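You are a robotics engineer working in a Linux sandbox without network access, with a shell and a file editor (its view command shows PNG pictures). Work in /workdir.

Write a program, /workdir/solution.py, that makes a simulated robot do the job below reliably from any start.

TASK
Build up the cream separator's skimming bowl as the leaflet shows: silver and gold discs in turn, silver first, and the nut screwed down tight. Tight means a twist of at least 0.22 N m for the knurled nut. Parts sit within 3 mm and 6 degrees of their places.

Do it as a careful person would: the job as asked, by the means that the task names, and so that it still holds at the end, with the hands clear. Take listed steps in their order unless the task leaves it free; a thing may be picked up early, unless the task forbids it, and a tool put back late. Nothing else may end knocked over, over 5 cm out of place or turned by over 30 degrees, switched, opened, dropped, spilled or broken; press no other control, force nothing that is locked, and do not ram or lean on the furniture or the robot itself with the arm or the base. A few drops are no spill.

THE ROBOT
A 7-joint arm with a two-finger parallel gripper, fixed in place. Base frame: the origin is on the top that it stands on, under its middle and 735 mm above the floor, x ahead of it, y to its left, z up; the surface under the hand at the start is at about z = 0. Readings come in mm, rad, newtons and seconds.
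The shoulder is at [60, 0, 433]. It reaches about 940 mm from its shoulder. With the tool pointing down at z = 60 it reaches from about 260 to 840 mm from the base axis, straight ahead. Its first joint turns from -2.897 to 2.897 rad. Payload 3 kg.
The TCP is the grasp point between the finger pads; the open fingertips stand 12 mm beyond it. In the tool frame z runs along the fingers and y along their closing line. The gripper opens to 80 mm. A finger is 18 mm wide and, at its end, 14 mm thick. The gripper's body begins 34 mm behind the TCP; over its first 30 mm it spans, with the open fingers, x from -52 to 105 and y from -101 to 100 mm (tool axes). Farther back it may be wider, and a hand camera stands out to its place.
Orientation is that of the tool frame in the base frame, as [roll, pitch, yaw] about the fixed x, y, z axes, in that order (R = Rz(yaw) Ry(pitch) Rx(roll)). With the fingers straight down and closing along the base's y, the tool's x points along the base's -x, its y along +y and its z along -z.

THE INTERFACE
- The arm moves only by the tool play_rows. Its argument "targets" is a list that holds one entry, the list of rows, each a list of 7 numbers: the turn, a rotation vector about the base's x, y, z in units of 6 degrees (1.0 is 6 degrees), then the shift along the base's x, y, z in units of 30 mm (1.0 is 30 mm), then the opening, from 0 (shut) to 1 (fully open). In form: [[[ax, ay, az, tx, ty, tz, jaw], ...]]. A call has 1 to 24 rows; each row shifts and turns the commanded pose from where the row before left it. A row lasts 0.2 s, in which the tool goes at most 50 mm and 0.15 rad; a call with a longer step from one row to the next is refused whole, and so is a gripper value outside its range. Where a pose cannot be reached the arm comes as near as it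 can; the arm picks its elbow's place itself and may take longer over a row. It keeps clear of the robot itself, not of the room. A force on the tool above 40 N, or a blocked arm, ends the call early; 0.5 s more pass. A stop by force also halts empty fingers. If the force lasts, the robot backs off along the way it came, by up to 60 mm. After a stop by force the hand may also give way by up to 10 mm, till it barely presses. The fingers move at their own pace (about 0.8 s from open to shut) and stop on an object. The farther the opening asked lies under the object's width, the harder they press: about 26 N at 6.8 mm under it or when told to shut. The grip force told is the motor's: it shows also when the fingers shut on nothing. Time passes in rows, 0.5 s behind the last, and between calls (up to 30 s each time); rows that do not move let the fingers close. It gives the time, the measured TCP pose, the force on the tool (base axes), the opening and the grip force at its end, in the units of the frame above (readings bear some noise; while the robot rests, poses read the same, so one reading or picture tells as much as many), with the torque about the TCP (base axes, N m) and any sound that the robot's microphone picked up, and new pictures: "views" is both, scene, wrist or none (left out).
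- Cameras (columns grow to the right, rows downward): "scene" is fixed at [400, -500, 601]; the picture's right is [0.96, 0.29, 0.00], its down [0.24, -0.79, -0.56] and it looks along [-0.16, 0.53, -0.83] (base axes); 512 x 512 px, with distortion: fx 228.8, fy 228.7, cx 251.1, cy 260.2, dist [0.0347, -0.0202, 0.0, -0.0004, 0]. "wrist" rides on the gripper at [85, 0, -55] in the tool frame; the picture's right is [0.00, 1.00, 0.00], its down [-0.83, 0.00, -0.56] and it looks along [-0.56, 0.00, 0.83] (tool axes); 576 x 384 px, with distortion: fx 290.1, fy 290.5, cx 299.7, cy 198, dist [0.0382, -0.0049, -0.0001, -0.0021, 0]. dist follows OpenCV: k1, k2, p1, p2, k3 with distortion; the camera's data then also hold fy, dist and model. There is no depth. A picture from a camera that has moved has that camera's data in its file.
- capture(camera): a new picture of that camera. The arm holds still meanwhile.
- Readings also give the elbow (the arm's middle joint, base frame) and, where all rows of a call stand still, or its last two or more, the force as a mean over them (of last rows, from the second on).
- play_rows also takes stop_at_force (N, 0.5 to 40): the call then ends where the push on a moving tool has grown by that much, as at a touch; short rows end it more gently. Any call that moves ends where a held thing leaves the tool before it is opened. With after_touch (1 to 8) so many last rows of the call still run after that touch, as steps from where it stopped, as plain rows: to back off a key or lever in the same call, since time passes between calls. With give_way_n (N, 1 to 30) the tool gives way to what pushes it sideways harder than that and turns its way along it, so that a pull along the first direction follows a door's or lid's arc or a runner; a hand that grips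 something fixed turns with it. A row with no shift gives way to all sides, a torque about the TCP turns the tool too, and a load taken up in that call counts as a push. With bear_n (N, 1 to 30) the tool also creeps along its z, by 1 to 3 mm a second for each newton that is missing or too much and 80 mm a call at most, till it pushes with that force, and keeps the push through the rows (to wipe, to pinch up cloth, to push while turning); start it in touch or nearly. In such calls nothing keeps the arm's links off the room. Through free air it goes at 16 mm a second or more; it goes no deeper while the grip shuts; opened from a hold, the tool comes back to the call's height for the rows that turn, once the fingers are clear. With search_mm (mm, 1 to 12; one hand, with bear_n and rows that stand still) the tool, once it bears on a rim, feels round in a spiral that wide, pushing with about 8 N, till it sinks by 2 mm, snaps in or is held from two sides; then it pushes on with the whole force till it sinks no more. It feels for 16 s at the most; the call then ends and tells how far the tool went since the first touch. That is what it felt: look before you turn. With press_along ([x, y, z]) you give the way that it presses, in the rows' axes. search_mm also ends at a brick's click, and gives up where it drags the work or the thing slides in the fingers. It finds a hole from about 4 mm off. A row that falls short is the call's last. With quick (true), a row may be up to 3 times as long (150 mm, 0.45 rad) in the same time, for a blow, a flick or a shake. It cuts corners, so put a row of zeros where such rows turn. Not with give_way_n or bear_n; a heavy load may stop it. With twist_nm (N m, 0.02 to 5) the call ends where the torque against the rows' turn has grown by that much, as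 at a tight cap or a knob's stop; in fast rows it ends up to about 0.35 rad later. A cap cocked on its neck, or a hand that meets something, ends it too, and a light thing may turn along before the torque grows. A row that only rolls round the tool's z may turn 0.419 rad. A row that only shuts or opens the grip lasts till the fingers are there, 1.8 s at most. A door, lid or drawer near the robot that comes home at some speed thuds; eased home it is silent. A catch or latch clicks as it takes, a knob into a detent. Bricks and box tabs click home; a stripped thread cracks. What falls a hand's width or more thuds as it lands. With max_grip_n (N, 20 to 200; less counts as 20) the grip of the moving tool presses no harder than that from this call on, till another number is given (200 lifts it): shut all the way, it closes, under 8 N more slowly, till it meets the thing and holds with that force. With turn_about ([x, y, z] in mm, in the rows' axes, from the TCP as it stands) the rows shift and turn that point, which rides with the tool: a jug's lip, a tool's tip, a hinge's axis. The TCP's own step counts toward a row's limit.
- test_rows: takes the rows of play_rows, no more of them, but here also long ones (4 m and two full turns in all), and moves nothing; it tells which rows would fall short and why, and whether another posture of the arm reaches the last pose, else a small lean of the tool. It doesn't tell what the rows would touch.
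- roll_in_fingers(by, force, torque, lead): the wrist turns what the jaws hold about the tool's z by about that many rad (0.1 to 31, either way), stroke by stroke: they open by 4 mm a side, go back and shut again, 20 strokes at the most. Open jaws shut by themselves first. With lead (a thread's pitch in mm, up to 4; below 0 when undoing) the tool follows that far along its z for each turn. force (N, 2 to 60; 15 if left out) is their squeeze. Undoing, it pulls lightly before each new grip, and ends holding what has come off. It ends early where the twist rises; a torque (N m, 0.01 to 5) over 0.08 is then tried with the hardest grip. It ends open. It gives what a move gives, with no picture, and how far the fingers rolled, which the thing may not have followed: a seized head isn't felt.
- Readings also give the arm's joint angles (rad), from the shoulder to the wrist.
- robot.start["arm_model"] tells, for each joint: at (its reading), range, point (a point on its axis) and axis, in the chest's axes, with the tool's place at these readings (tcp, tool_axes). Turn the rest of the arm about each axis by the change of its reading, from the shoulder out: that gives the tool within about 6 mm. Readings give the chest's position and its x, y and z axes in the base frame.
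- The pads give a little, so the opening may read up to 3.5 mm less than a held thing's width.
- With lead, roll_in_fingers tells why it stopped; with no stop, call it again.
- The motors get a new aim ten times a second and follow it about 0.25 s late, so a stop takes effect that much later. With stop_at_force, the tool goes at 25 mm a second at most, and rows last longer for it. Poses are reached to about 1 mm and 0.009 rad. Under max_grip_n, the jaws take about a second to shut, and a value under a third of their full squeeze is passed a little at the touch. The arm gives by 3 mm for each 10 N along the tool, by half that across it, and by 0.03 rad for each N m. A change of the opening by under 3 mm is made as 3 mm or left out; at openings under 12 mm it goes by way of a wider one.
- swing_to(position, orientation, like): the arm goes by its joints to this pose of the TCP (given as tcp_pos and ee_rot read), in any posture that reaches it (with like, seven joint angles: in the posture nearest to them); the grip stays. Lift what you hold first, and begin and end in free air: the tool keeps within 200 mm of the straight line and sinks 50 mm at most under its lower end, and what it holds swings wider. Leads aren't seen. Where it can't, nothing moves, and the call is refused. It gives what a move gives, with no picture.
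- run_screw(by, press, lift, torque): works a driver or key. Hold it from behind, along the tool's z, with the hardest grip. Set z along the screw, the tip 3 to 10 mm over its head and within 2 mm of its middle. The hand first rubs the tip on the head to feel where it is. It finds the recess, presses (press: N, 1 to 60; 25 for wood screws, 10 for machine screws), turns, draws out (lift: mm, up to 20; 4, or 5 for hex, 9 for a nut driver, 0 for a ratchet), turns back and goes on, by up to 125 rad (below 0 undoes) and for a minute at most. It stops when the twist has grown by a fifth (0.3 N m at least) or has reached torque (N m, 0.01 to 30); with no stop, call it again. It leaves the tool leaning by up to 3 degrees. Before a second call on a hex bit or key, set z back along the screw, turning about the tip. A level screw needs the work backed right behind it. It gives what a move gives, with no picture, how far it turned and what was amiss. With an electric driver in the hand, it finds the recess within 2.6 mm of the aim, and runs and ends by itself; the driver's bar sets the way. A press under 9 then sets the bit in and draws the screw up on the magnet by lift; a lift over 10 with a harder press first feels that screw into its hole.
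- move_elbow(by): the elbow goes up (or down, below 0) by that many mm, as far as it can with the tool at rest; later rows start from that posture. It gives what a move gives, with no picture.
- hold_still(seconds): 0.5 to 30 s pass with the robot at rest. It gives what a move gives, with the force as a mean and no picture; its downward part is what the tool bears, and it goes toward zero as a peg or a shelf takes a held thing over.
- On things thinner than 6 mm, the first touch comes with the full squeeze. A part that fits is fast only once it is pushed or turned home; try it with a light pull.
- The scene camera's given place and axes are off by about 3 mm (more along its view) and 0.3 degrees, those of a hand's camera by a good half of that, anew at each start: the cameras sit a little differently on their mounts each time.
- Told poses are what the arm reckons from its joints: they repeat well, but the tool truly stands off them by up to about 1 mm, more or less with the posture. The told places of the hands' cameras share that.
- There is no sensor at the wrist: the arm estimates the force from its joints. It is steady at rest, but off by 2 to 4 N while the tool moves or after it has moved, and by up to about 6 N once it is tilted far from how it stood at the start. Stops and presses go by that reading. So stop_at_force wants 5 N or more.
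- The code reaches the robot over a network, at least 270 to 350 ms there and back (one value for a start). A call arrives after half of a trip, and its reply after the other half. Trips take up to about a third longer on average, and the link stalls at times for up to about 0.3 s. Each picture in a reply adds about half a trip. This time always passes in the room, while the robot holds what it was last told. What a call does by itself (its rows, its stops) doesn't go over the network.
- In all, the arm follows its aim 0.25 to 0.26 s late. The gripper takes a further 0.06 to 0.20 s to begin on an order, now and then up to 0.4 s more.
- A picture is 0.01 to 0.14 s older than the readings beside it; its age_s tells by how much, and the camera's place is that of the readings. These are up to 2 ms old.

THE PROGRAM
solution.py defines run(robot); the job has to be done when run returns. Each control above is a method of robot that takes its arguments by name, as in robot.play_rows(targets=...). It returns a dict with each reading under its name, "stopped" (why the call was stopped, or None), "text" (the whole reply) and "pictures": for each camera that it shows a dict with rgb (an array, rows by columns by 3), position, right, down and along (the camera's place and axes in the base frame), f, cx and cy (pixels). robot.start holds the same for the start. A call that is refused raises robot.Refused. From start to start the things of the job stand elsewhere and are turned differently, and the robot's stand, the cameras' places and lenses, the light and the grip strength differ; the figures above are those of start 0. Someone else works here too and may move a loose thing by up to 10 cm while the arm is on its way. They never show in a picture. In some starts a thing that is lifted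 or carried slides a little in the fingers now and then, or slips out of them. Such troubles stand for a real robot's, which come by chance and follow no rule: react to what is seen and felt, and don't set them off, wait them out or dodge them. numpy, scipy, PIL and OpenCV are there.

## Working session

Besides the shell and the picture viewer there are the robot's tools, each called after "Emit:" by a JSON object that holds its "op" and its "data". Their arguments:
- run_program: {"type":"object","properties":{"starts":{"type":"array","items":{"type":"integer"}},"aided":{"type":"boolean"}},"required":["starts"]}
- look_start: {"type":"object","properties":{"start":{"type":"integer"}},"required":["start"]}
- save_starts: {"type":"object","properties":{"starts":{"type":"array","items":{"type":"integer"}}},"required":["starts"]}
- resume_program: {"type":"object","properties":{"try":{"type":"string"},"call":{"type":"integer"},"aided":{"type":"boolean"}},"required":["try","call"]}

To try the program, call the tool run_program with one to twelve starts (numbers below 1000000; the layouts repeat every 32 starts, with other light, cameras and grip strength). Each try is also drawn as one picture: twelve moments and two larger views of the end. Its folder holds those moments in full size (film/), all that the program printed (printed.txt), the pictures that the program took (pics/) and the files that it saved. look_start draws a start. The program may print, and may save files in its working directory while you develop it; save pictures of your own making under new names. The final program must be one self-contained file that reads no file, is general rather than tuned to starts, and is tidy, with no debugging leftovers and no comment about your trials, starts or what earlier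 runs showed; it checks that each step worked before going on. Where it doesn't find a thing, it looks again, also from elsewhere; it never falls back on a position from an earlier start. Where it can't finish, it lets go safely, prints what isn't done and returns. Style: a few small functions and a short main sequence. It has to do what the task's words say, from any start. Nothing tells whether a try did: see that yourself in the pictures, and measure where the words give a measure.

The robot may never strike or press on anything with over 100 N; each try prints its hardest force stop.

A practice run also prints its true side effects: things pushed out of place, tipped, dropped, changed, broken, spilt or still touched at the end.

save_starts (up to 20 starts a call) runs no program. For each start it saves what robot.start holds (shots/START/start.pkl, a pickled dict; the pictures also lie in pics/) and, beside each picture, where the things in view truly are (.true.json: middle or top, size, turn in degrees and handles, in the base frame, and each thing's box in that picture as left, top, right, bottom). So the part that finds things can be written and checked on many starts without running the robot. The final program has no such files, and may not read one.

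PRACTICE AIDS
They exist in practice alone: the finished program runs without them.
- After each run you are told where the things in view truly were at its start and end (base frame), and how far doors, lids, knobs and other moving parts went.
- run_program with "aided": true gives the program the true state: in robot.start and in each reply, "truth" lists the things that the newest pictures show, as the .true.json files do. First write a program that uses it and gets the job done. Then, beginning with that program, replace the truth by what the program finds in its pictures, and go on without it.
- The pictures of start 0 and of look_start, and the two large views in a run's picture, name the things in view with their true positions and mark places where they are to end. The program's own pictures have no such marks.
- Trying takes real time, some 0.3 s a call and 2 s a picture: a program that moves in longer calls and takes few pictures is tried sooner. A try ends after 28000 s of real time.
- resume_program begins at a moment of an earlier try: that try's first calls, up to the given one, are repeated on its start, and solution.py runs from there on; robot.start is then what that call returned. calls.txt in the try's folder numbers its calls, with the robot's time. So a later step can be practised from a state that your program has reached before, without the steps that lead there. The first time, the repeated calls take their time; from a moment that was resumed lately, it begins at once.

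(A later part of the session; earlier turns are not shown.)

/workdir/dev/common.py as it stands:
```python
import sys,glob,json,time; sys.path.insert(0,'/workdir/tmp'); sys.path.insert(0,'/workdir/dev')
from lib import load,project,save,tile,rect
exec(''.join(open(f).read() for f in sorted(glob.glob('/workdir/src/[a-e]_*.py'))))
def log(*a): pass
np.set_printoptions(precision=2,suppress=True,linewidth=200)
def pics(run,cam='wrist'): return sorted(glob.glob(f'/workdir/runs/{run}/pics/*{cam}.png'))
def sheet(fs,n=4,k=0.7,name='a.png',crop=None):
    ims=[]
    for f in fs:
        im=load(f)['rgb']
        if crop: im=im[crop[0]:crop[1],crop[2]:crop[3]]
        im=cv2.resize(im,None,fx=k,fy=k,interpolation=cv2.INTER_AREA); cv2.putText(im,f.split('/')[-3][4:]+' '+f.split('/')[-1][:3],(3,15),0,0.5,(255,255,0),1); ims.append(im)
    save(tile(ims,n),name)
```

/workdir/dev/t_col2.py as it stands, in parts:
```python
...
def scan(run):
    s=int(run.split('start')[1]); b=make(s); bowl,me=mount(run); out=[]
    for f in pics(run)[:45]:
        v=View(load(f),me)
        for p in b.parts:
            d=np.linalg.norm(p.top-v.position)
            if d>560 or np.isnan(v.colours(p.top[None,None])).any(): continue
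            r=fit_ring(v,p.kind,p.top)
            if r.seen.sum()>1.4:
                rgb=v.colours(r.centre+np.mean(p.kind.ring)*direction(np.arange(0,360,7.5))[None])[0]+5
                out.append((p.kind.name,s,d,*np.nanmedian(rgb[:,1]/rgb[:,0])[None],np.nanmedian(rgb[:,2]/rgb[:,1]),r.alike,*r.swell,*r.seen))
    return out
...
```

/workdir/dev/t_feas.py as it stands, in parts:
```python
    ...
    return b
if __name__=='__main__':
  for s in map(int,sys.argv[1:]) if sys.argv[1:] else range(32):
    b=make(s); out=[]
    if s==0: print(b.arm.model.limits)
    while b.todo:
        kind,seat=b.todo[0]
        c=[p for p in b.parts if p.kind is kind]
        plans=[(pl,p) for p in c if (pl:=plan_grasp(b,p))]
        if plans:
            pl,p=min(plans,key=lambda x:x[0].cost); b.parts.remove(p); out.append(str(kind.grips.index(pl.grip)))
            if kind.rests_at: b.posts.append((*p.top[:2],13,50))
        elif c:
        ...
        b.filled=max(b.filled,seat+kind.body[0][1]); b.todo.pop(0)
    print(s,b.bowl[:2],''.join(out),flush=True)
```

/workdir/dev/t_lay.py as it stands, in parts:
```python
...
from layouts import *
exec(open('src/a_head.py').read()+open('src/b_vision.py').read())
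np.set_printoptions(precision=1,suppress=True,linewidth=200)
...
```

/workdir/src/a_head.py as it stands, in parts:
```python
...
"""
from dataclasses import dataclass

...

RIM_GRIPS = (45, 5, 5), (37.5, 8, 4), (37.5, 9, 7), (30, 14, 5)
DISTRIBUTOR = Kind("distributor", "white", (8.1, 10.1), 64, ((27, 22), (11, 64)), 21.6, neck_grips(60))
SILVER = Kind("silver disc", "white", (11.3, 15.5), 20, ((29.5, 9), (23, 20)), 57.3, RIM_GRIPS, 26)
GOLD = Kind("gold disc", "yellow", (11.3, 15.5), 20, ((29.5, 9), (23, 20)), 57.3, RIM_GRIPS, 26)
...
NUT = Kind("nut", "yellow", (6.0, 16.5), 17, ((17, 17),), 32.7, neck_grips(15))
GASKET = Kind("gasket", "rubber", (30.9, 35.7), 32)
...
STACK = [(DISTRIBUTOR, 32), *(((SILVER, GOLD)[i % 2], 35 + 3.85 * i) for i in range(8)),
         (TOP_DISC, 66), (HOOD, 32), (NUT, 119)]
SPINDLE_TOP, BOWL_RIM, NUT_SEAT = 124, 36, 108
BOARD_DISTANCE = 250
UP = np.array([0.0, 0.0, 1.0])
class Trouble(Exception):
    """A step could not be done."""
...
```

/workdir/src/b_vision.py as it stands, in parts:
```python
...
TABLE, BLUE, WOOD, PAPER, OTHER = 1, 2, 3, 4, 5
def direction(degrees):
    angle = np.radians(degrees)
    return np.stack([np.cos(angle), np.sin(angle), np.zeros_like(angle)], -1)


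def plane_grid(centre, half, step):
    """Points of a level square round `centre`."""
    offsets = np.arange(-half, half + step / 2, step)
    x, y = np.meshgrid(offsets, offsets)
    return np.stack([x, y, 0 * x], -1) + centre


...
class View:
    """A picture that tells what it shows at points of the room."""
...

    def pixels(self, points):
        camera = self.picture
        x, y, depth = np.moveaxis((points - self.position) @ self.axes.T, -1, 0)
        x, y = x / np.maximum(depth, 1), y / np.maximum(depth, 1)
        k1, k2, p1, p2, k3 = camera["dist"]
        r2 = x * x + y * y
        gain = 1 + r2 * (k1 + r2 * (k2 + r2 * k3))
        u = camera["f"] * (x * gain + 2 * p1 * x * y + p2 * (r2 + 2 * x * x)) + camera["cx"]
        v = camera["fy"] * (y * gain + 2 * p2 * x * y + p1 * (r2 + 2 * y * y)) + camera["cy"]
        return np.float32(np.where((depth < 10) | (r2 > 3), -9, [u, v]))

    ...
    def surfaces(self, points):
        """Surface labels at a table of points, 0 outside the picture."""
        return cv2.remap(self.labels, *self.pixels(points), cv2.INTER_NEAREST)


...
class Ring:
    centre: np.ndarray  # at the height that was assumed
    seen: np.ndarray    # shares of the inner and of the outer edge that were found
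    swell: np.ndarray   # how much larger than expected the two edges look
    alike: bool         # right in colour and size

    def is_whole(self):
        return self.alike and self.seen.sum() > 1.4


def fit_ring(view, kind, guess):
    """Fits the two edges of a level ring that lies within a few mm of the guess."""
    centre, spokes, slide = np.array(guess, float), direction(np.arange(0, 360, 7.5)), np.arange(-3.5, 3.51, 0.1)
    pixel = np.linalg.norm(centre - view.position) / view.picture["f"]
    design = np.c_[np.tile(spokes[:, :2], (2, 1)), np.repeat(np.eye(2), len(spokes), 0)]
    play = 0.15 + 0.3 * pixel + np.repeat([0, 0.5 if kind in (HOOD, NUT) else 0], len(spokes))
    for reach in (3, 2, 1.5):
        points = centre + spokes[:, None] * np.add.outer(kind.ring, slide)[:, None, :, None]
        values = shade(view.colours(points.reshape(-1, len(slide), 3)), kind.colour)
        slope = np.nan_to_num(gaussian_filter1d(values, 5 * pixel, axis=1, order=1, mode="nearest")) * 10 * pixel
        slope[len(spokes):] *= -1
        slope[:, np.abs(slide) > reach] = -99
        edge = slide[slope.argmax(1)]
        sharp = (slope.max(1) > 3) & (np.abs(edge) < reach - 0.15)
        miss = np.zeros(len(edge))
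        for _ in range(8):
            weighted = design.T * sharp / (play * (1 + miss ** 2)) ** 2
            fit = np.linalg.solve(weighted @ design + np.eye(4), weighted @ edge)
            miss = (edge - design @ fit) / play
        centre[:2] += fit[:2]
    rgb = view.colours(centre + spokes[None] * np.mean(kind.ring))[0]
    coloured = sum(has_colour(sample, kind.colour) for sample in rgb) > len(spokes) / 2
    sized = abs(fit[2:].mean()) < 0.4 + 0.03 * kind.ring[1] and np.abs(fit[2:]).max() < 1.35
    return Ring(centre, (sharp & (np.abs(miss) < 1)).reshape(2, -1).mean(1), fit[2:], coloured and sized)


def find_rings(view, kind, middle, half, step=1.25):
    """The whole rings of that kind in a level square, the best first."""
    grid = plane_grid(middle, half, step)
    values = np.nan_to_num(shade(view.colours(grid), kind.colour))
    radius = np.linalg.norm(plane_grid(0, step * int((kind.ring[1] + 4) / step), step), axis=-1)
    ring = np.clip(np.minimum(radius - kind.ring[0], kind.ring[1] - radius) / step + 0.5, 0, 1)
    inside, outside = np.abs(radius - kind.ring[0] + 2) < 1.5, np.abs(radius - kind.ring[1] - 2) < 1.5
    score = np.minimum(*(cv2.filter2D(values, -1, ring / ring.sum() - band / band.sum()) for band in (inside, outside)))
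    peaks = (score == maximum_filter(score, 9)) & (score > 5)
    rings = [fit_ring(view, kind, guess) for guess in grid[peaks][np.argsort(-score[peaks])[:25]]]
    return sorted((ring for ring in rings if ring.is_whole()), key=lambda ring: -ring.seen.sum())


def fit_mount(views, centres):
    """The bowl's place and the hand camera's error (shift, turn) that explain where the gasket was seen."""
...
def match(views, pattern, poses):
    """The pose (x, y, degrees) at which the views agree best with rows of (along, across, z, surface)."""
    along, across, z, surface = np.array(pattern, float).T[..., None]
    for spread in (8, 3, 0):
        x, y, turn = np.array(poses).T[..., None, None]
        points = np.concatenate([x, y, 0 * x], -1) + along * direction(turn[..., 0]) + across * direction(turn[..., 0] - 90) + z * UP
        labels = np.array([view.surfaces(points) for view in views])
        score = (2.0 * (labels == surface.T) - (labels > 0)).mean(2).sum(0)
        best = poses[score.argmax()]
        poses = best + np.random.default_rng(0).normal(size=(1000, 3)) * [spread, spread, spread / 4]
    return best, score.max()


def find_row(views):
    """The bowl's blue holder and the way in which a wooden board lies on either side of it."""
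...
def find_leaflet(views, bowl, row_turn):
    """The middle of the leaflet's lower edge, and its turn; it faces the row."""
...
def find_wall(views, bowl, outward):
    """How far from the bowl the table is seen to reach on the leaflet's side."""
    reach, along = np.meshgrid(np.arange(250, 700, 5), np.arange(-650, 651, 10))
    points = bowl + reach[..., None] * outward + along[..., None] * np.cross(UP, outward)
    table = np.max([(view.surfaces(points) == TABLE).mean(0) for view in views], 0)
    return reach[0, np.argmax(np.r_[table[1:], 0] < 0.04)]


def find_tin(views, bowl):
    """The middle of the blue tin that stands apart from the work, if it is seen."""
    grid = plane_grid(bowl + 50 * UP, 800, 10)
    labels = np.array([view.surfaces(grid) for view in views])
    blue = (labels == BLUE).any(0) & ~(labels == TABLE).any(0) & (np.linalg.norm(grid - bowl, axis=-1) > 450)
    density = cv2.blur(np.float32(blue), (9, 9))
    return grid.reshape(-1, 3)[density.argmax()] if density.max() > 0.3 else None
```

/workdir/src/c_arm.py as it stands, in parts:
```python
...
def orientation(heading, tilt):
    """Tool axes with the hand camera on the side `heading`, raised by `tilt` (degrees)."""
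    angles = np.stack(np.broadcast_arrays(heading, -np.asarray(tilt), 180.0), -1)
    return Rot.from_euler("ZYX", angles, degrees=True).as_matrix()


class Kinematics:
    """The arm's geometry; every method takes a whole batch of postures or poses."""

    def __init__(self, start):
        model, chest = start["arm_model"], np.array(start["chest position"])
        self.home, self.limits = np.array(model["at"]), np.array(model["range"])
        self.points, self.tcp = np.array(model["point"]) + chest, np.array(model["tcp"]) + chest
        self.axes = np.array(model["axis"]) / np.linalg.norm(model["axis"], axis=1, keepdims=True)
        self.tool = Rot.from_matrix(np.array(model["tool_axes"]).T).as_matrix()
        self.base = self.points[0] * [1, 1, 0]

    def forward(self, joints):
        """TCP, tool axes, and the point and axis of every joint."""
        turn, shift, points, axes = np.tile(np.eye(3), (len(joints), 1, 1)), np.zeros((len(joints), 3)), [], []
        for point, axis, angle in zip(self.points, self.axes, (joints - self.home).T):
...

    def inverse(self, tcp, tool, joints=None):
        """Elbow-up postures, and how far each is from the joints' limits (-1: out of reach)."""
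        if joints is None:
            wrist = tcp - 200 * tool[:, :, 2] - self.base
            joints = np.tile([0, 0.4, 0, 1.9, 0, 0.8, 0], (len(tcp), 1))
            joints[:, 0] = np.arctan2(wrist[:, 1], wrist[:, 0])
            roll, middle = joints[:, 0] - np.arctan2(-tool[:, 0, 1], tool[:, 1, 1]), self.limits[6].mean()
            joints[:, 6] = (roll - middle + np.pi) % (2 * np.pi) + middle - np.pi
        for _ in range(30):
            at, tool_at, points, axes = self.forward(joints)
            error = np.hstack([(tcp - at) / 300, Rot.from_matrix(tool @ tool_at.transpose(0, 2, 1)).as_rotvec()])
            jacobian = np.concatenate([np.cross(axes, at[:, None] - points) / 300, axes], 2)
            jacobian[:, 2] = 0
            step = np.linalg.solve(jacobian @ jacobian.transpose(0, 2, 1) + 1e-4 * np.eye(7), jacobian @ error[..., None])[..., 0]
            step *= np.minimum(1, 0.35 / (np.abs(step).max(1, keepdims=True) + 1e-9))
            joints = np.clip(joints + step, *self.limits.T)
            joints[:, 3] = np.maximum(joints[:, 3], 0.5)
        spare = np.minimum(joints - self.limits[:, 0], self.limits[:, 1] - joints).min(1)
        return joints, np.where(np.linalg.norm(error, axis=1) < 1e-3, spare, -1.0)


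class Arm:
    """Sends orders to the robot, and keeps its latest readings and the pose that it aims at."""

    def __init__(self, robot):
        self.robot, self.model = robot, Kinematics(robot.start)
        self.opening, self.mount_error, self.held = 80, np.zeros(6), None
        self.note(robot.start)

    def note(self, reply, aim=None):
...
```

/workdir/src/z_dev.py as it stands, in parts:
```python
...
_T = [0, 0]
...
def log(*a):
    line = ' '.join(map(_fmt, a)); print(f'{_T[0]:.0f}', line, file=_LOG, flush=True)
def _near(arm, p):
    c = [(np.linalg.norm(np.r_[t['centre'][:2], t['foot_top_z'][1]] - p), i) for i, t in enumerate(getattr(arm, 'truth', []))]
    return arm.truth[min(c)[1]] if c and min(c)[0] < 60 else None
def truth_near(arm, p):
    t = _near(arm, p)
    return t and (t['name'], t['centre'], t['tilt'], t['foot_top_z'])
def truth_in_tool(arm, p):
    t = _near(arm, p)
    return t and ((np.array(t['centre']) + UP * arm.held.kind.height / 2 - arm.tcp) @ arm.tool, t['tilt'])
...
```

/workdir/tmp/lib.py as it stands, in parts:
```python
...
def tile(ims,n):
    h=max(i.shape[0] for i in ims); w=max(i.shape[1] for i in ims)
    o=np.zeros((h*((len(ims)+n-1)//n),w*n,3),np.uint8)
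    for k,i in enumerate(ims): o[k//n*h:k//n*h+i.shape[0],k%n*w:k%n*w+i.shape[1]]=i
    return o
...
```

```bash
cd /workdir && mkdir -p bak && cp -r src bak/src_017 && python - <<'E'
p='src/a_head.py'; s=open(p).read()
s=s.replace('''RIM_GRIPS = (45, 5, 5), (37.5, 8, 4), (37.5, 9, 7), (30, 14, 5)
''','''RIM_GRIPS = (45, 5, 5), (37.5, 8, 4), (37.5, 9, 7), (30, 14, 5), (45, 4, 16.5)
''')
s=s.replace('''SPINDLE_TOP, BOWL_RIM''','''DISCS = SILVER, GOLD
SPINDLE_TOP, BOWL_RIM''')
open(p,'w').write(s)

p='src/b_vision.py'; s=open(p).read()
s=s.replace('''    def pixels(self, points):
        camera = self.picture
        x, y, depth = np.moveaxis((points - self.position) @ self.axes.T, -1, 0)
''','''    def to_camera(self, points):
        return (points - self.position) @ self.axes.T

    def to_room(self, points):
        return points @ self.axes + self.position

    def pixels(self, points):
        camera = self.picture
        x, y, depth = np.moveaxis(self.to_camera(points), -1, 0)
''')
s=s.replace('''    swell: np.ndarray   # how much larger than expected the two edges look
    alike: bool         # right in colour and size

    def is_whole(self):
        return self.alike and self.seen.sum() > 1.4
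''','''    swell: float        # how much larger than expected it looks
    alike: bool         # right in colour and size

    def is_whole(self):
        return self.alike and self.seen > 0.7

    def misfit(self, swell=0.15):
        return ((self.swell - swell) / 0.25) ** 2 - 8 * self.seen
''')
s=s.replace("    seen: np.ndarray    # shares of the inner and of the outer edge that were found","    seen: float         # share of its two edges that was found")
s=s.replace('''    return Ring(centre, (sharp & (np.abs(miss) < 1)).reshape(2, -1).mean(1), fit[2:], coloured and sized)
''','''    seen = (sharp & (np.abs(miss) < 1)).reshape(2, -1).mean(1)
    return Ring(centre, seen.mean(), np.average(fit[2:], weights=seen ** 2 + 1e-6), coloured and sized)


def follow_ring(view, kind, guess, rises, swell=0.15):
    """The ring, though partly hidden, that lies at the guess or has moved from there by one of the rises."""
    def misfit(ring):
        return ring.misfit(swell) + np.sum(((ring.centre - guess) / [1.2, 1.2, 10]) ** 2)

    rings = [fit_ring(view, kind, guess + rise * UP) for rise in rises]
    return min((ring for ring in rings if ring.alike and ring.seen > 0.2), key=misfit, default=None)
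''')
s=s.replace("key=lambda ring: -ring.seen.sum())","key=Ring.misfit)")
open(p,'w').write(s)
E
cat > src/c_arm.py.new <<'E'
class Arm:
    """Sends orders to the robot, and keeps its latest readings and the pose that it aims at."""

    def __init__(self, robot):
        self.robot, self.model = robot, Kinematics(robot.start)
        self.opening, self.mount_error, self.held = 80, np.zeros(6), None
        self.note(robot.start)

    def note(self, reply, aim=None):
        """Takes in a reply and tells whether the call ran to its end."""
        self.reply, self.tcp, self.joints = reply, np.array(reply["tcp_pos"]), np.array(reply["joint angles"])
        self.tool, self.width = Rot.from_euler("xyz", reply["ee_rot"]).as_matrix(), reply["grip_width"]
        reached = aim and not reply["stopped"] and np.linalg.norm(aim[0] - self.tcp) < 4
        self.aim = aim if reached else (self.tcp, self.tool)
        log_reply(self, aim)  # dev
        if self.held and self.width < self.held.part.kind.width - 8:
            self.held = None
            raise Slipped
        return not reply["stopped"]

    def move(self, tcp, tool=None, step=30, **options):
        """Goes in a straight line, and tells whether it got there."""
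        start, turn = self.aim[0], Rot.from_matrix(np.eye(3) if tool is None else tool @ self.aim[1].T)
        count = int(np.ceil(max(1, np.linalg.norm(tcp - start) / step, turn.magnitude() / 0.12)))
        row = np.r_[turn.as_rotvec(degrees=True) / 6 / count, (tcp - start) / 30 / count, self.opening / 80].tolist()
        for first in range(0, count, 24):
            rows = [row] * min(24, count - first)
            aim = self.aim[0] + (tcp - start) * len(rows) / count, (turn ** (len(rows) / count)).as_matrix() @ self.aim[1]
            if not self.note(self.robot.play_rows(targets=[rows], **options), aim):
                return False
        return True

    def rise_to(self, z):
        if z > self.tcp[2] + 2:
            self.move(np.r_[self.aim[0][:2], z], step=15)

    def ease_to(self, tcp):
        """Goes slowly and stops at a light touch."""
        return self.move(tcp, step=5, stop_at_force=8)

    def feel_in(self):
        """Bears down lightly and circles till the held part finds its way on."""
        rows = [[0] * 6 + [self.opening / 80]] * 3
        self.note(self.robot.play_rows(targets=[rows], bear_n=8, search_mm=4, press_along=[0, 0, -1]))

    def grip(self, opening):
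        if opening != self.opening:
            self.opening = opening
            self.move(self.aim[0])

    def swing(self, joints):
        """Goes to a posture, and tells whether it got there."""
        tcp, tool = (value[0] for value in self.model.forward(joints[None])[:2])
        angles = Rot.from_matrix(tool).as_euler("xyz")
        try:
            reply = self.robot.swing_to(position=tcp.tolist(), orientation=angles.tolist(), like=joints.tolist())
        except self.robot.Refused:
            log('REFUSED', tcp, joints, 'from', self.joints)  # dev
            return False
        return self.note(reply, (tcp, tool))

    def look(self):
        self.move(self.aim[0], views="wrist")
        return View(self.reply["pictures"]["wrist"], self.mount_error)

    def outline(self, opening=None):
        """Balls (x, y, z, radius) in tool axes that cover the hand, the wrist and what is held."""
        half = (max(self.width, self.opening) if opening is None else opening) / 2
        balls = [(x, s * (half + 7), z, 7) for s in (-1, 1) for x in (-3, 3) for z in (6, -2)]
        balls += [(0, s * (half + y), z, 11) for s in (-1, 1) for y, z in ((12, -14), (17, -28))]
        balls += [(x, y, -44, 10) for x in (-11, 11) for y in range(-91, 92, 14)]
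        balls += [(0, y, -72, 26) for y in range(-78, 79, 26)]
        balls += [(-43, y, z, 11) for y in (-7, 7) for z in (-54, -75)] + [(88, 0, -66, 22), (55, 0, -88, 12)]
        balls += [(0, 0, -115, 45), (0, 0, -160, 52), (0, 0, -205, 58), (0, 0, -245, 52)]
        return np.array(balls + (self.held.outline() if self.held and opening is None else []), float)
E
python - <<'E'
p='/workdir/src/c_arm.py'; s=open(p).read()
s=s[:s.index('class Arm:')]+open(p+'.new').read()
s=s.replace('''    """The arm's geometry; every method takes a whole batch of postures or poses."""
''','''    """The arm's geometry; every method takes a whole batch of postures or poses."""

    # Balls that cover the forearm: from the wrist along the 5th and the 6th joint's axis, and radius.
    FOREARM = np.array([(0, 0, 66), (0, 40, 62), (0, 80, 60), (-60, 85, 45), (-120, 70, 45), (-180, 40, 55),
                        (-240, 0, 68), (-320, 0, 75), (-385, 0, 75)], float)
''')
s=s.replace('''    def inverse(self''','''    def balls(self, joints, outline):
        """Centres and radii of the balls that cover the hand and the forearm."""
        tcp, tool, points, axes = self.forward(joints)
        hand = tcp[:, None] + outline[:, :3] @ tool.transpose(0, 2, 1)
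        forearm = points[:, 5:6] + self.FOREARM[:, :2] @ axes[:, 4:6]
        return np.concatenate([hand, forearm], 1), np.r_[outline[:, 3], self.FOREARM[:, 2]]

    def inverse(self''')
open(p,'w').write(s)
import os; os.remove(p+'.new')
E
cat > src/d_bench.py <<'E'


# ---------------------------------------------------------------- the bench

LOOK_DOWN = (25, 54, 300), (10, 50, 310), (40, 50, 290), (55, 110, 270)


def apart(a, b):
    """Level distance between places."""
    return np.linalg.norm(np.asarray(a)[..., :2] - b[:2], axis=-1)


@dataclass(eq=False)
class Part:
    kind: Kind
    top: np.ndarray

    @property
    def foot(self):
        return self.top - self.kind.height * UP


@dataclass
class Held:
    part: Part          # as it stood before it was lifted
    grip: tuple
    top: np.ndarray     # middle of its ring, in camera axes
    ring: Ring          # as the camera saw it in the shut fingers, in camera axes

    def outline(self):
        (tilt, ahead, height), (radius, shoulder) = self.grip, self.part.kind.body[0]
        rims = [(radius - 7) * direction(np.arange(0, 360, 30.0)) + [ahead, 0, z - height] for z in (0, shoulder)]
        return [(*point, 7) for point in np.vstack(rims) @ orientation(0, tilt)]


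@dataclass
class Plan:
    cost: float
    grip: tuple
    tcp: np.ndarray
    tool: np.ndarray
    above: np.ndarray   # posture straight above the pose


def block(middle, turn, half_length, half_width, low, high):
    """An upright block as rows (outward normal, offset)."""
    normals = np.vstack([direction(turn + np.array([0.0, 180, 90, 270])), UP, -UP])
    return np.c_[normals, normals @ [*middle[:2], 0] + [half_length, half_length, half_width, half_width, high, -low]]


def depth_outside(points, planes):
    return (points @ planes[:, :3].T - planes[:, 3]).max(-1)


class Bench:
    """Where everything stands, and how the arm gets about between it."""

    def __init__(self, arm, views):
        self.arm, self.parts, self.todo, self.filled = arm, [], list(STACK), BOWL_RIM
        self.posts, self.dead_ends = [(*arm.model.base[:2], 80, 520), (-170, 172, 30, 1200)], []
        self.map_fixtures(views)

    def map_fixtures(self, views):
        (x, y, self.turn), _ = find_row(views)
        self.bowl, row = np.array([x, y, 0]), direction(self.turn)
        (x, y, turn), _ = find_leaflet(views, self.bowl, self.turn)
        face = 0.89 * direction(turn + 90) + 0.45 * UP
        self.leaflet = np.vstack([block([x, y, 0] + 96 * direction(turn - 90), turn, 212, 98, 0, 268), [*face, face @ [x, y, 0]]])
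        outward = np.cross(row, UP) * np.sign(np.cross(row, UP) @ ([x, y, 0] - self.bowl))
        wall = np.array([[*-outward, -(outward @ self.bowl + find_wall(views, self.bowl, outward) - 30)]])
        self.boards = [block(self.bowl + side * BOARD_DISTANCE * row, self.turn, 76, 76, -1, 7) for side in (-1, 1)]
        table, robot_plate = np.array([[*UP, -6]]), block([-30, 42], 0, 176, 175, 65, 100)
        self.solids = [self.leaflet, wall, table, robot_plate, block(self.bowl, self.turn, 66, 50, 0, 22), *self.boards]
        tin = find_tin(views, self.bowl)
        if tin is not None:
            self.solids.append(block(tin, self.turn, 80, 80, 0, 140))
        log('fixtures', self.bowl, self.turn, (x, y, turn), wall, tin)  # dev

    def is_on_board(self, point):
        return any(depth_outside(point * [1, 1, 0], board) < 0 for board in self.boards)

    def is_drawing(self, view, point):
        return depth_outside(np.linspace(view.position, point, 100), self.leaflet).min() < 0

    def obstacles(self):
        """Upright cylinders (x, y, radius, top) round the robot, the pegs, the bowl and the parts."""
        posts = self.posts + [(*self.bowl[:2], 41, self.filled), (*self.bowl[:2], 11, SPINDLE_TOP)]
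        return np.array(posts + [(*part.top[:2], radius, part.foot[2] + z) for part in self.parts for radius, z in part.kind.body])

    def gaps(self, joints, outline, posts):
        """How near the arm comes to anything, for each posture."""
        centres, radii = self.arm.model.balls(joints, outline)
        side = np.linalg.norm(centres[:, :, None, :2] - posts[:, :2], axis=-1) - posts[:, 2]
        over = centres[:, :, None, 2] - posts[:, 3]
        gap = np.where((side > 0) & (over > 0), np.hypot(side, over), np.maximum(side, over)).min(-1)
        return (np.min([gap] + [depth_outside(centres, planes) for planes in self.solids], 0) - radii).min(1)

    def plan(self, foot, grips, opening=80, lift=0, wish=None):
        """The best way to bring the hand down to a part's foot; earlier grips and the wished heading count for more."""
        heading, choice = (a.ravel() for a in np.meshgrid(np.arange(0, 360, 7.5), np.arange(len(grips))))
        tilt, ahead, height = np.array(grips, float)[choice].T
        tcp, tool = foot - ahead[:, None] * direction(heading) + height[:, None] * UP, orientation(heading, tilt)
        low, spare = self.arm.model.inverse(tcp, tool)
        high, spare_above = self.arm.model.inverse(tcp + lift * UP, tool, low)
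        spare, outline, posts = np.minimum(spare, spare_above), self.arm.outline(opening), self.obstacles()
        posts = posts[apart(posts, foot) > 15] if lift else posts
        gap = np.min([self.gaps(joints, outline, posts) for joints in (low, (low + high) / 2, high)], 0)
        cost = (0.4 * choice + (choice > 0) - np.minimum(gap, 16) / 5 - 5 * np.minimum(spare, 0.3)
                - np.minimum(np.minimum(low, high)[:, 5], 0.4) + 0.1 * np.abs(high - self.arm.joints).sum(1))
        if wish is not None:
            cost += np.abs((heading - wish + 180) % 360 - 180) / 20
        for joints in self.dead_ends:
            cost += 3 * (np.abs(high - joints).max(1) < 0.25)
        cost[(spare < 0.04) | (gap < 2.5)] = np.inf
        best = cost.argmin()
        log('plan', foot, grips[choice[best]], 'h', heading[best], 'gap', gap[best], 'spare', spare[best], 'n', np.isfinite(cost).sum())  # dev
        return Plan(cost[best], grips[choice[best]], tcp[best], tool[best], high[best]) if cost[best] < np.inf else None

    def is_free(self, start, goal, outline, posts, margin):
        joints = np.linspace(start, goal, int(np.abs(goal - start).max() / 0.03) + 3)
        z = self.arm.model.forward(joints)[0][:, 2]
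        return z.min() > min(z[0], z[-1]) - 40 and self.gaps(joints, outline, posts).min() > margin

    def route(self, goal):
        """Postures that lead to the goal without touching anything, by as small a detour as will do."""
        start, outline, posts, random = self.arm.joints, self.arm.outline(), self.obstacles(), np.random.default_rng(0)
        margin = min(14, self.gaps(np.array([start, goal]), outline, posts).min() - 3)
        for size in np.linspace(0, 0.8, 600):
            count = random.integers(1, 3) if size else int(abs(goal[0] - start[0]) / 1.1)
            shares = np.sort(random.random(count)) if size else (np.arange(count) + 1) / (count + 1)
            detour = size * random.normal(size=7) * [0.3, 1, 0, 1, 0.3, 0.7, 0]
            stops = [np.clip(start + share * (goal - start) + detour, *(self.arm.model.limits + [0.05, -0.05]).T) for share in shares]
            legs = zip([start] + stops, stops + [goal])
            if all(abs(b[0] - a[0]) < 1.3 and self.is_free(a, b, outline, posts, margin) for a, b in legs):
                log('route', len(stops), 'size', size, 'margin', margin) if size or margin < 8 else 0  # dev
                return stops + [goal]
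        log('NO ROUTE', start, goal, margin)  # dev
        return []

    def travel(self, plan):
        """Goes to the pose above a plan's; where that fails, later plans keep away from it."""
        route = self.route(plan.above)
        arrived = bool(route) and all(self.arm.swing(joints) for joints in route)
        if not arrived:
            self.dead_ends.append(plan.above)
        return arrived

    def reach(self, *where, **how):
        """Plans and travels, by another plan if need be."""
        for _ in range(4):
            plan = self.plan(*where, **how)
            if not plan or self.travel(plan):
                return plan

    def look_at(self, point, grips=LOOK_DOWN, wish=None):
        return self.reach(point * [1, 1, 0], grips, wish=wish) and self.arm.look()
E
cat > src/e_task.py <<'E'


# ---------------------------------------------------------------- getting to know the bench

def azimuth(arm, point):
    x, y = (point - arm.model.base)[:2]
    return np.degrees(np.arctan2(y, x))


def look_around(arm, point):
    """Pictures to the left, ahead and to the right, from high above a point."""
    turn = azimuth(arm, point)
    reach = np.clip(apart(point, arm.model.base), 390, 560)
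    tcp = np.tile(arm.model.base + reach * direction(turn) + 390 * UP, (3, 1))
    postures = arm.model.inverse(tcp, orientation(turn + np.array([280, 180, 80]), 0))[0]
    return [arm.look() for joints in postures if arm.swing(joints)]


def sightings(bench, view):
    """The parts still to be built in that a picture shows, the clearest first."""
    found = []
    for kind in dict(bench.todo):
        for foot in {0, kind.rests_at}:
            for ring in find_rings(view, kind, [*view.position[:2], foot + kind.height], 1.2 * view.position[2]):
                standing = kind not in DISCS or bench.is_on_board(ring.centre) == (foot > 0)
                if standing and apart(ring.centre, bench.bowl) > 45 and not bench.is_drawing(view, ring.centre):
                    found.append((ring.misfit(), Part(kind, ring.centre)))
    parts = []
    for _, part in sorted(found, key=lambda pair: pair[0]):
        if all(np.linalg.norm(view.pixels(part.top) - view.pixels(other.top)) > 8 for other in parts):
            parts.append(part)
    return parts


def take_stock(bench, view):
    """Notes the parts that a picture shows, and forgets those whose place it shows bare."""
    seen, patch = sightings(bench, view), plane_grid(0, 12, 4)
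    log_stock(bench, seen)  # dev
    bench.parts = seen + [part for part in bench.parts if all(apart(part.top, other.top) > 30 for other in seen)
                          and (view.surfaces(part.top + patch) == TABLE).mean() < 0.9]


def missing(bench):
    needed = Counter(kind for kind, _ in bench.todo) - Counter(part.kind for part in bench.parts)
    return list(needed)


def search(bench, first=()):
    """Looks from one place after another till every part is found."""
    along, across = direction(bench.turn), direction(bench.turn + 90)
    spots = [bench.bowl + a * along + c * across for a, c in
             ((0, 0), (-280, 0), (280, 0), (200, 190), (-200, 190), (-200, -190), (200, -190), (480, 0), (-480, 0))]
    for wish in (None, bench.turn, bench.turn + 180):
        for spot in [*first, *spots]:
            if missing(bench) and (view := bench.look_at(spot, wish=wish)):
                take_stock(bench, view)
    if missing(bench):
        raise Trouble(f"a {missing(bench)[0].name} is not to be found standing upright")


def calibrate(bench, views):
    """Finds the bowl's axis and the hand camera's true place from the gasket, seen from all sides."""
    def gaskets(some):
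        return [(view, ring.centre) for view in some for ring in find_rings(view, GASKET, bench.bowl + GASKET.height * UP, 80)[:1]]

    far, near = gaskets(views), []
    for turn, tilt in ((0, 0), (90, 45), (180, 0), (270, 45), (200, 45), (120, 0), (160, 30), (240, 15)):
        if len(near) < 4 and (view := bench.look_at(bench.bowl, [(tilt, 0, 165)], azimuth(bench.arm, bench.bowl) + turn)):
            views.append(view)
            near += gaskets([view])
    if len(near) < 3:
        raise Trouble("the bowl bottom is not to be seen")
    bench.bowl[:2], bench.arm.mount_error = fit_mount(*zip(*far, *near))


def survey(arm):
    """Maps the fixtures, calibrates the hand camera and finds all parts."""
    scene = [View(arm.robot.start["pictures"]["scene"])]
    arm.rise_to(390)
    views = [] if find_row(scene)[1] > 0.25 else look_around(arm, arm.tcp)
    holder, score = find_row(scene + views)
    if score < 0.25:
        raise Trouble("the bowl's holder is not to be found")
    views += look_around(arm, np.r_[holder[:2], 0])
    bench = Bench(arm, scene + views)
    views += filter(None, [bench.look_at(bench.bowl + side * 270 * direction(bench.turn)) for side in (-1, 1)])
    bench.map_fixtures(scene + views)
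    calibrate(bench, views)
    for view in views:
        take_stock(bench, View(view.picture, arm.mount_error))
    search(bench)
    for x, y, _ in (part.top for part in bench.parts if bench.is_on_board(part.top)):
        bench.posts += [(x, y, 10, 47), (x, y, 14.5, 36)]
    log('stock', [(p.kind.name[:4], p.top[:2]) for p in bench.parts])  # dev
    return bench


# ---------------------------------------------------------------- handling one part

HOVER, CLEAR = 95, 170


def placing(bench, kind, grip, seat):
    """Arguments of the plan that brings a part to its seat. A disc is let go a little
    above it, because the fingertips reach below its rim."""
    foot = max(seat + 12.5 - min(grip[2], 10), BOWL_RIM + 18 - grip[2]) if kind in DISCS else seat
    return bench.bowl + foot * UP, [grip], kind.opening, SPINDLE_TOP + 20 - foot


def choose_part(bench, kind, seat):
    """The part of that kind that is easiest to get at, in a grip that also works at the bowl."""
    grips = [grip for grip in kind.grips if bench.plan(*placing(bench, kind, grip, seat))]
    options = []
    for part in bench.parts:
        suited = [grip for grip in grips if kind not in DISCS or (grip[2] > 15) == (part.foot[2] < 5)]
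        if part.kind is kind and suited and (plan := bench.plan(part.foot, suited, kind.opening, HOVER)):
            options.append((part, plan))
    if not options:
        raise Trouble(f"the hand cannot get at a {kind.name}")
    return min(options, key=lambda option: option[1].cost)


def see_again(bench, part):
    """The part as it stands now, or None if it is no longer at its place."""
    view = bench.arm.look()
    take_stock(bench, view)
    ring = fit_ring(view, part.kind, part.top)
    log('again', part.kind.name, part.top, ring.centre, ring.seen, ring.swell, ring.alike, truth_near(bench.arm, ring.centre))  # dev
    bench.parts = [other for other in bench.parts if apart(other.top, part.top) > 5]
    if ring.is_whole():
        bench.parts.append(Part(part.kind, ring.centre))
        return bench.parts[-1]


def grasp(arm, part, grip):
    """Shuts the fingers if the part is between them, and tells whether they hold it."""
    if not follow_ring(arm.look(), part.kind, part.top, [0]):
        log('NOT THERE', truth_near(arm, part.top))  # dev
        return False
    arm.grip(0)
    view = arm.look()
    ring = follow_ring(view, part.kind, part.top, [0])
    log('grasp', arm.width, ring and (ring.centre - part.top, ring.seen, ring.swell), truth_near(arm, part.top))  # dev
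    if ring and abs(arm.width - part.kind.width) < 3:
        closing_line = arm.tool[:, 1]
        top = part.top + closing_line * (closing_line @ (ring.centre - part.top))
        arm.held = Held(part, grip, view.to_camera(top), replace(ring, centre=view.to_camera(ring.centre)))
    else:
        arm.grip(part.kind.opening)
    return bool(arm.held)


def pick_up(bench, kind, seat):
    """Lifts a part of that kind, and tells whether that worked."""
    arm = bench.arm
    planned, plan = choose_part(bench, kind, seat)
    arm.grip(kind.opening)
    if not bench.travel(plan) or not (part := see_again(bench, planned)):
        return False
    if not arm.ease_to(plan.tcp + part.top - planned.top):
        bench.dead_ends.append(plan.above)
    elif grasp(arm, part, plan.grip):
        bench.parts.remove(part)
    arm.rise_to(plan.tcp[2] + HOVER)
    return bool(arm.held)


def held_foot(arm):
    """Where the held part's foot is now; it may have slid in the fingers."""
    view, held = arm.look(), arm.held
    before = view.to_room(held.ring.centre)
    ring = follow_ring(view, held.part.kind, before, np.arange(-14, 6), held.ring.swell)
    slide = ring.centre - before if ring else np.zeros(3)
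    log('in hand', slide, ring and (ring.seen, ring.swell - held.ring.swell), 'err', truth_error(arm, view.to_room(held.top) + slide))  # dev
    return view.to_room(held.top) + slide - held.part.kind.height * UP


def lower(arm, foot):
    """Lowers the held part from above till its foot is at that place, and tells whether it got there."""
    kind, (_, _, height) = arm.held.part.kind, arm.held.grip
    lowest, play = (foot[2] + height, 4) if kind in DISCS else (0, 2.3)
    goal = arm.aim[0] + foot - held_foot(arm) - 3 * UP
    arm.move(np.r_[goal[:2], arm.aim[0][2]])
    arm.ease_to(np.r_[goal[:2], max(goal[2], lowest)])
    if held_foot(arm)[2] < foot[2] + play:
        return True
    log('STUCK', kind.name, arm.reply)  # dev
    arm.feel_in()
    return held_foot(arm)[2] < foot[2] + play


def set_down(bench, foot, grips, opening, lift):
    """Carries the held part to a place and lets go of it there, if it goes all the way down."""
    arm = bench.arm
    for _ in range(2):
        plan = bench.reach(foot, grips, opening, lift)
        if plan and lower(arm, foot):
            arm.held = None
            arm.grip(opening - 3)
            arm.rise_to(CLEAR)
            return True
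        arm.rise_to(foot[2] + grips[0][2] + lift)
    return False


def put_back(bench):
    """Returns the held part to where it was taken from."""
    part, grip = bench.arm.held.part, bench.arm.held.grip
    if not set_down(bench, part.foot, [grip], part.kind.opening, HOVER):
        raise Trouble(f"the {part.kind.name} goes neither on nor back")
    bench.parts.append(part)


def height_on_spindle(bench, kind, seat):
    """The height of the foot of the part that is seen on the spindle at or above that seat, if there is one."""
    guess, rises = bench.bowl + (seat + kind.height) * UP, np.arange(0, SPINDLE_TOP + 4 - seat, 2)
    view = bench.arm.look() if apart(bench.arm.tcp, bench.bowl) < 25 else bench.look_at(bench.bowl, [(0, 0, CLEAR)])
    ring = view and follow_ring(view, kind, guess, rises)
    log('on spindle', kind.name, ring and (ring.centre - guess, ring.seen, ring.swell), truth_near(bench.arm, guess))  # dev
    return ring.centre[2] - kind.height if ring and apart(ring.centre, bench.bowl) < 4 else None


def build_in(bench, kind, seat):
    """Brings one part to its seat, taking it up anew if it is moved, slips or sticks on the way."""
    arm = bench.arm
    for _ in range(10):
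        search(bench, [arm.tcp])
        try:
            if not pick_up(bench, kind, seat):
                continue
            if not set_down(bench, *placing(bench, kind, arm.held.grip, seat)):
                put_back(bench)
                continue
        except Slipped:
            log('SLIPPED', kind.name, arm.reply)  # dev
            arm.grip(kind.opening)
            arm.rise_to(CLEAR)
            take_stock(bench, arm.look())
            log('LANDED', [(t['centre'], t['tilt'], t['foot_top_z']) for t in arm.truth if kind.name in t['name']])  # dev
            if not missing(bench):
                continue
        height = height_on_spindle(bench, kind, seat)
        if height is not None and height < seat + 7:
            bench.filled = max(bench.filled, seat + kind.body[0][1])
            return
        if height is not None:
            bench.parts.append(Part(kind, bench.bowl + (height + kind.height) * UP))
    raise Trouble(f"the {kind.name} could not be brought to its seat")


# ---------------------------------------------------------------- the job

def tighten(bench):
    arm = bench.arm
    plan = bench.reach(bench.bowl + 119 * UP, [(0, 0, 14.5)], NUT.opening, 40)
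    arm.ease_to(plan.tcp)
    for _ in range(5):
        if not arm.note(arm.robot.roll_in_fingers(by=31, force=15, torque=0.3, lead=1.75)):
            break
    arm.opening = arm.width
    torque_test(arm)  # dev
    arm.rise_to(200)
    log('nut', height_on_spindle(bench, NUT, NUT_SEAT))  # dev


def run(robot):
    arm = Arm(robot)
    try:
        bench = survey(arm)
        while bench.todo:
            build_in(bench, *bench.todo[0])
            bench.todo.pop(0)
        tighten(bench)
    except Trouble as trouble:
        print("Not done:", trouble)
    finish_log(arm)  # dev
E
sed -i 's/^from dataclasses import dataclass$/from collections import Counter\nfrom dataclasses import dataclass, replace/' src/a_head.py
python - <<'E'
p='/workdir/src/z_dev.py'; s=open(p).read()
s=s[:s.index('def truth_in_tool')]+'''def truth_error(arm, p):
    t = _near(arm, p)
    return t and (p - np.array(t['centre']) - UP * arm.held.part.kind.height / 2, t['tilt'])
def log_reply(arm, aim):
    r = arm.reply
    if r.get('pictures'): arm.truth = r.get('truth') or []
    log('.', r, arm.joints)
def log_stock(bench, seen):
    for p in seen:
        if not any(o.kind is p.kind and apart(o.top, p.top) < 10 for o in bench.parts): log('new', p.kind.name, p.top)
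def torque_test(arm):
    def turn(a, n, jaw, **k):
        r = arm.robot.play_rows(targets=[[[0, 0, -a / n, 0, 0, 0, jaw]] * n + [[0, 0, 0, 0, 0, 0, jaw]] * 2], views='wrist', **k); arm.note(r)
        log('TORQUE', a, jaw, r['torque'], r['finger_force'], r['grip_width'], 'j7', arm.joints[6], [(t['yaw'], t['foot_top_z']) for t in arm.truth if 'nut' in t['name']], r['stopped'])
    j = arm.opening / 80
    turn(1, 4, j); turn(0, 1, 0)
    for _ in range(4): turn(1, 4, 0)
    turn(0, 1, j); turn(1, 4, j)
def finish_log(arm):
    print('end t', _T[0])
'''
open(p,'w').write(s)
E
sed -i "s/^def log(\*a): pass/def log(*a): pass\nlog_reply=log_stock=log/" dev/common.py
sed -i "s/        plans=\[(pl,p) for p in c if (pl:=plan_grasp(b,p))\]/        try: plans=[choose_part(b,kind,seat)[::-1]]\n        except Trouble: plans=[]/; s/if kind.rests_at: b.posts.append((\*p.top\[:2\],13,50))/pass/" dev/t_feas.py
python - <<'E'
p='/workdir/dev/t_feas.py'; s=open(p).read()
s=s.replace("    return b\n","    for p in b.parts:\n        if p.kind in DISCS: b.posts+=[(*p.top[:2],10,47),(*p.top[:2],14.5,36)]\n    return b\n")
s=s.replace("if __name__=='__main__':\n  for s in map(int,sys.argv[1:]) if sys.argv[1:] else range(32):\n","def feas(s):\n")
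s=s.replace("    if s==0: print(b.arm.model.limits)\n","")
s=s.replace("    print(s,b.bowl[:2],''.join(out),flush=True)","    return f\"{s}:{''.join(out)}\"\nif __name__=='__main__':\n    from multiprocessing import Pool\n    print(*Pool(2).map(feas,list(map(int,sys.argv[1:])) or range(32)))")
open(p,'w').write(s)
E
./build.sh && time OMP_NUM_THREADS=1 python dev/t_feas.py
```

```text
878 solution.py
0:000000000100 1:000000000004 2:000003030000 3:000000000000 4:000000000100 5:000000000104 6:000000000000 7:000000000000 8:000000000000 9:300000000000 10:000000000000 11:000000000000 12:000000000000 13:100000000000 14:000000000000 15:000000000030 16:000000000000 17:000000000000 18:000000000000 19:000000020000 20:000000000010 21:000000000000 22:000000000001 23:000000000000 24:000000000000 25:000000000002 26:000000030005 27:100000000111 28:000000000000 29:000000000000 30:000000000001 31:000000030001
real	1m55.918s
user	3m42.763s
sys	0m1.654s
```

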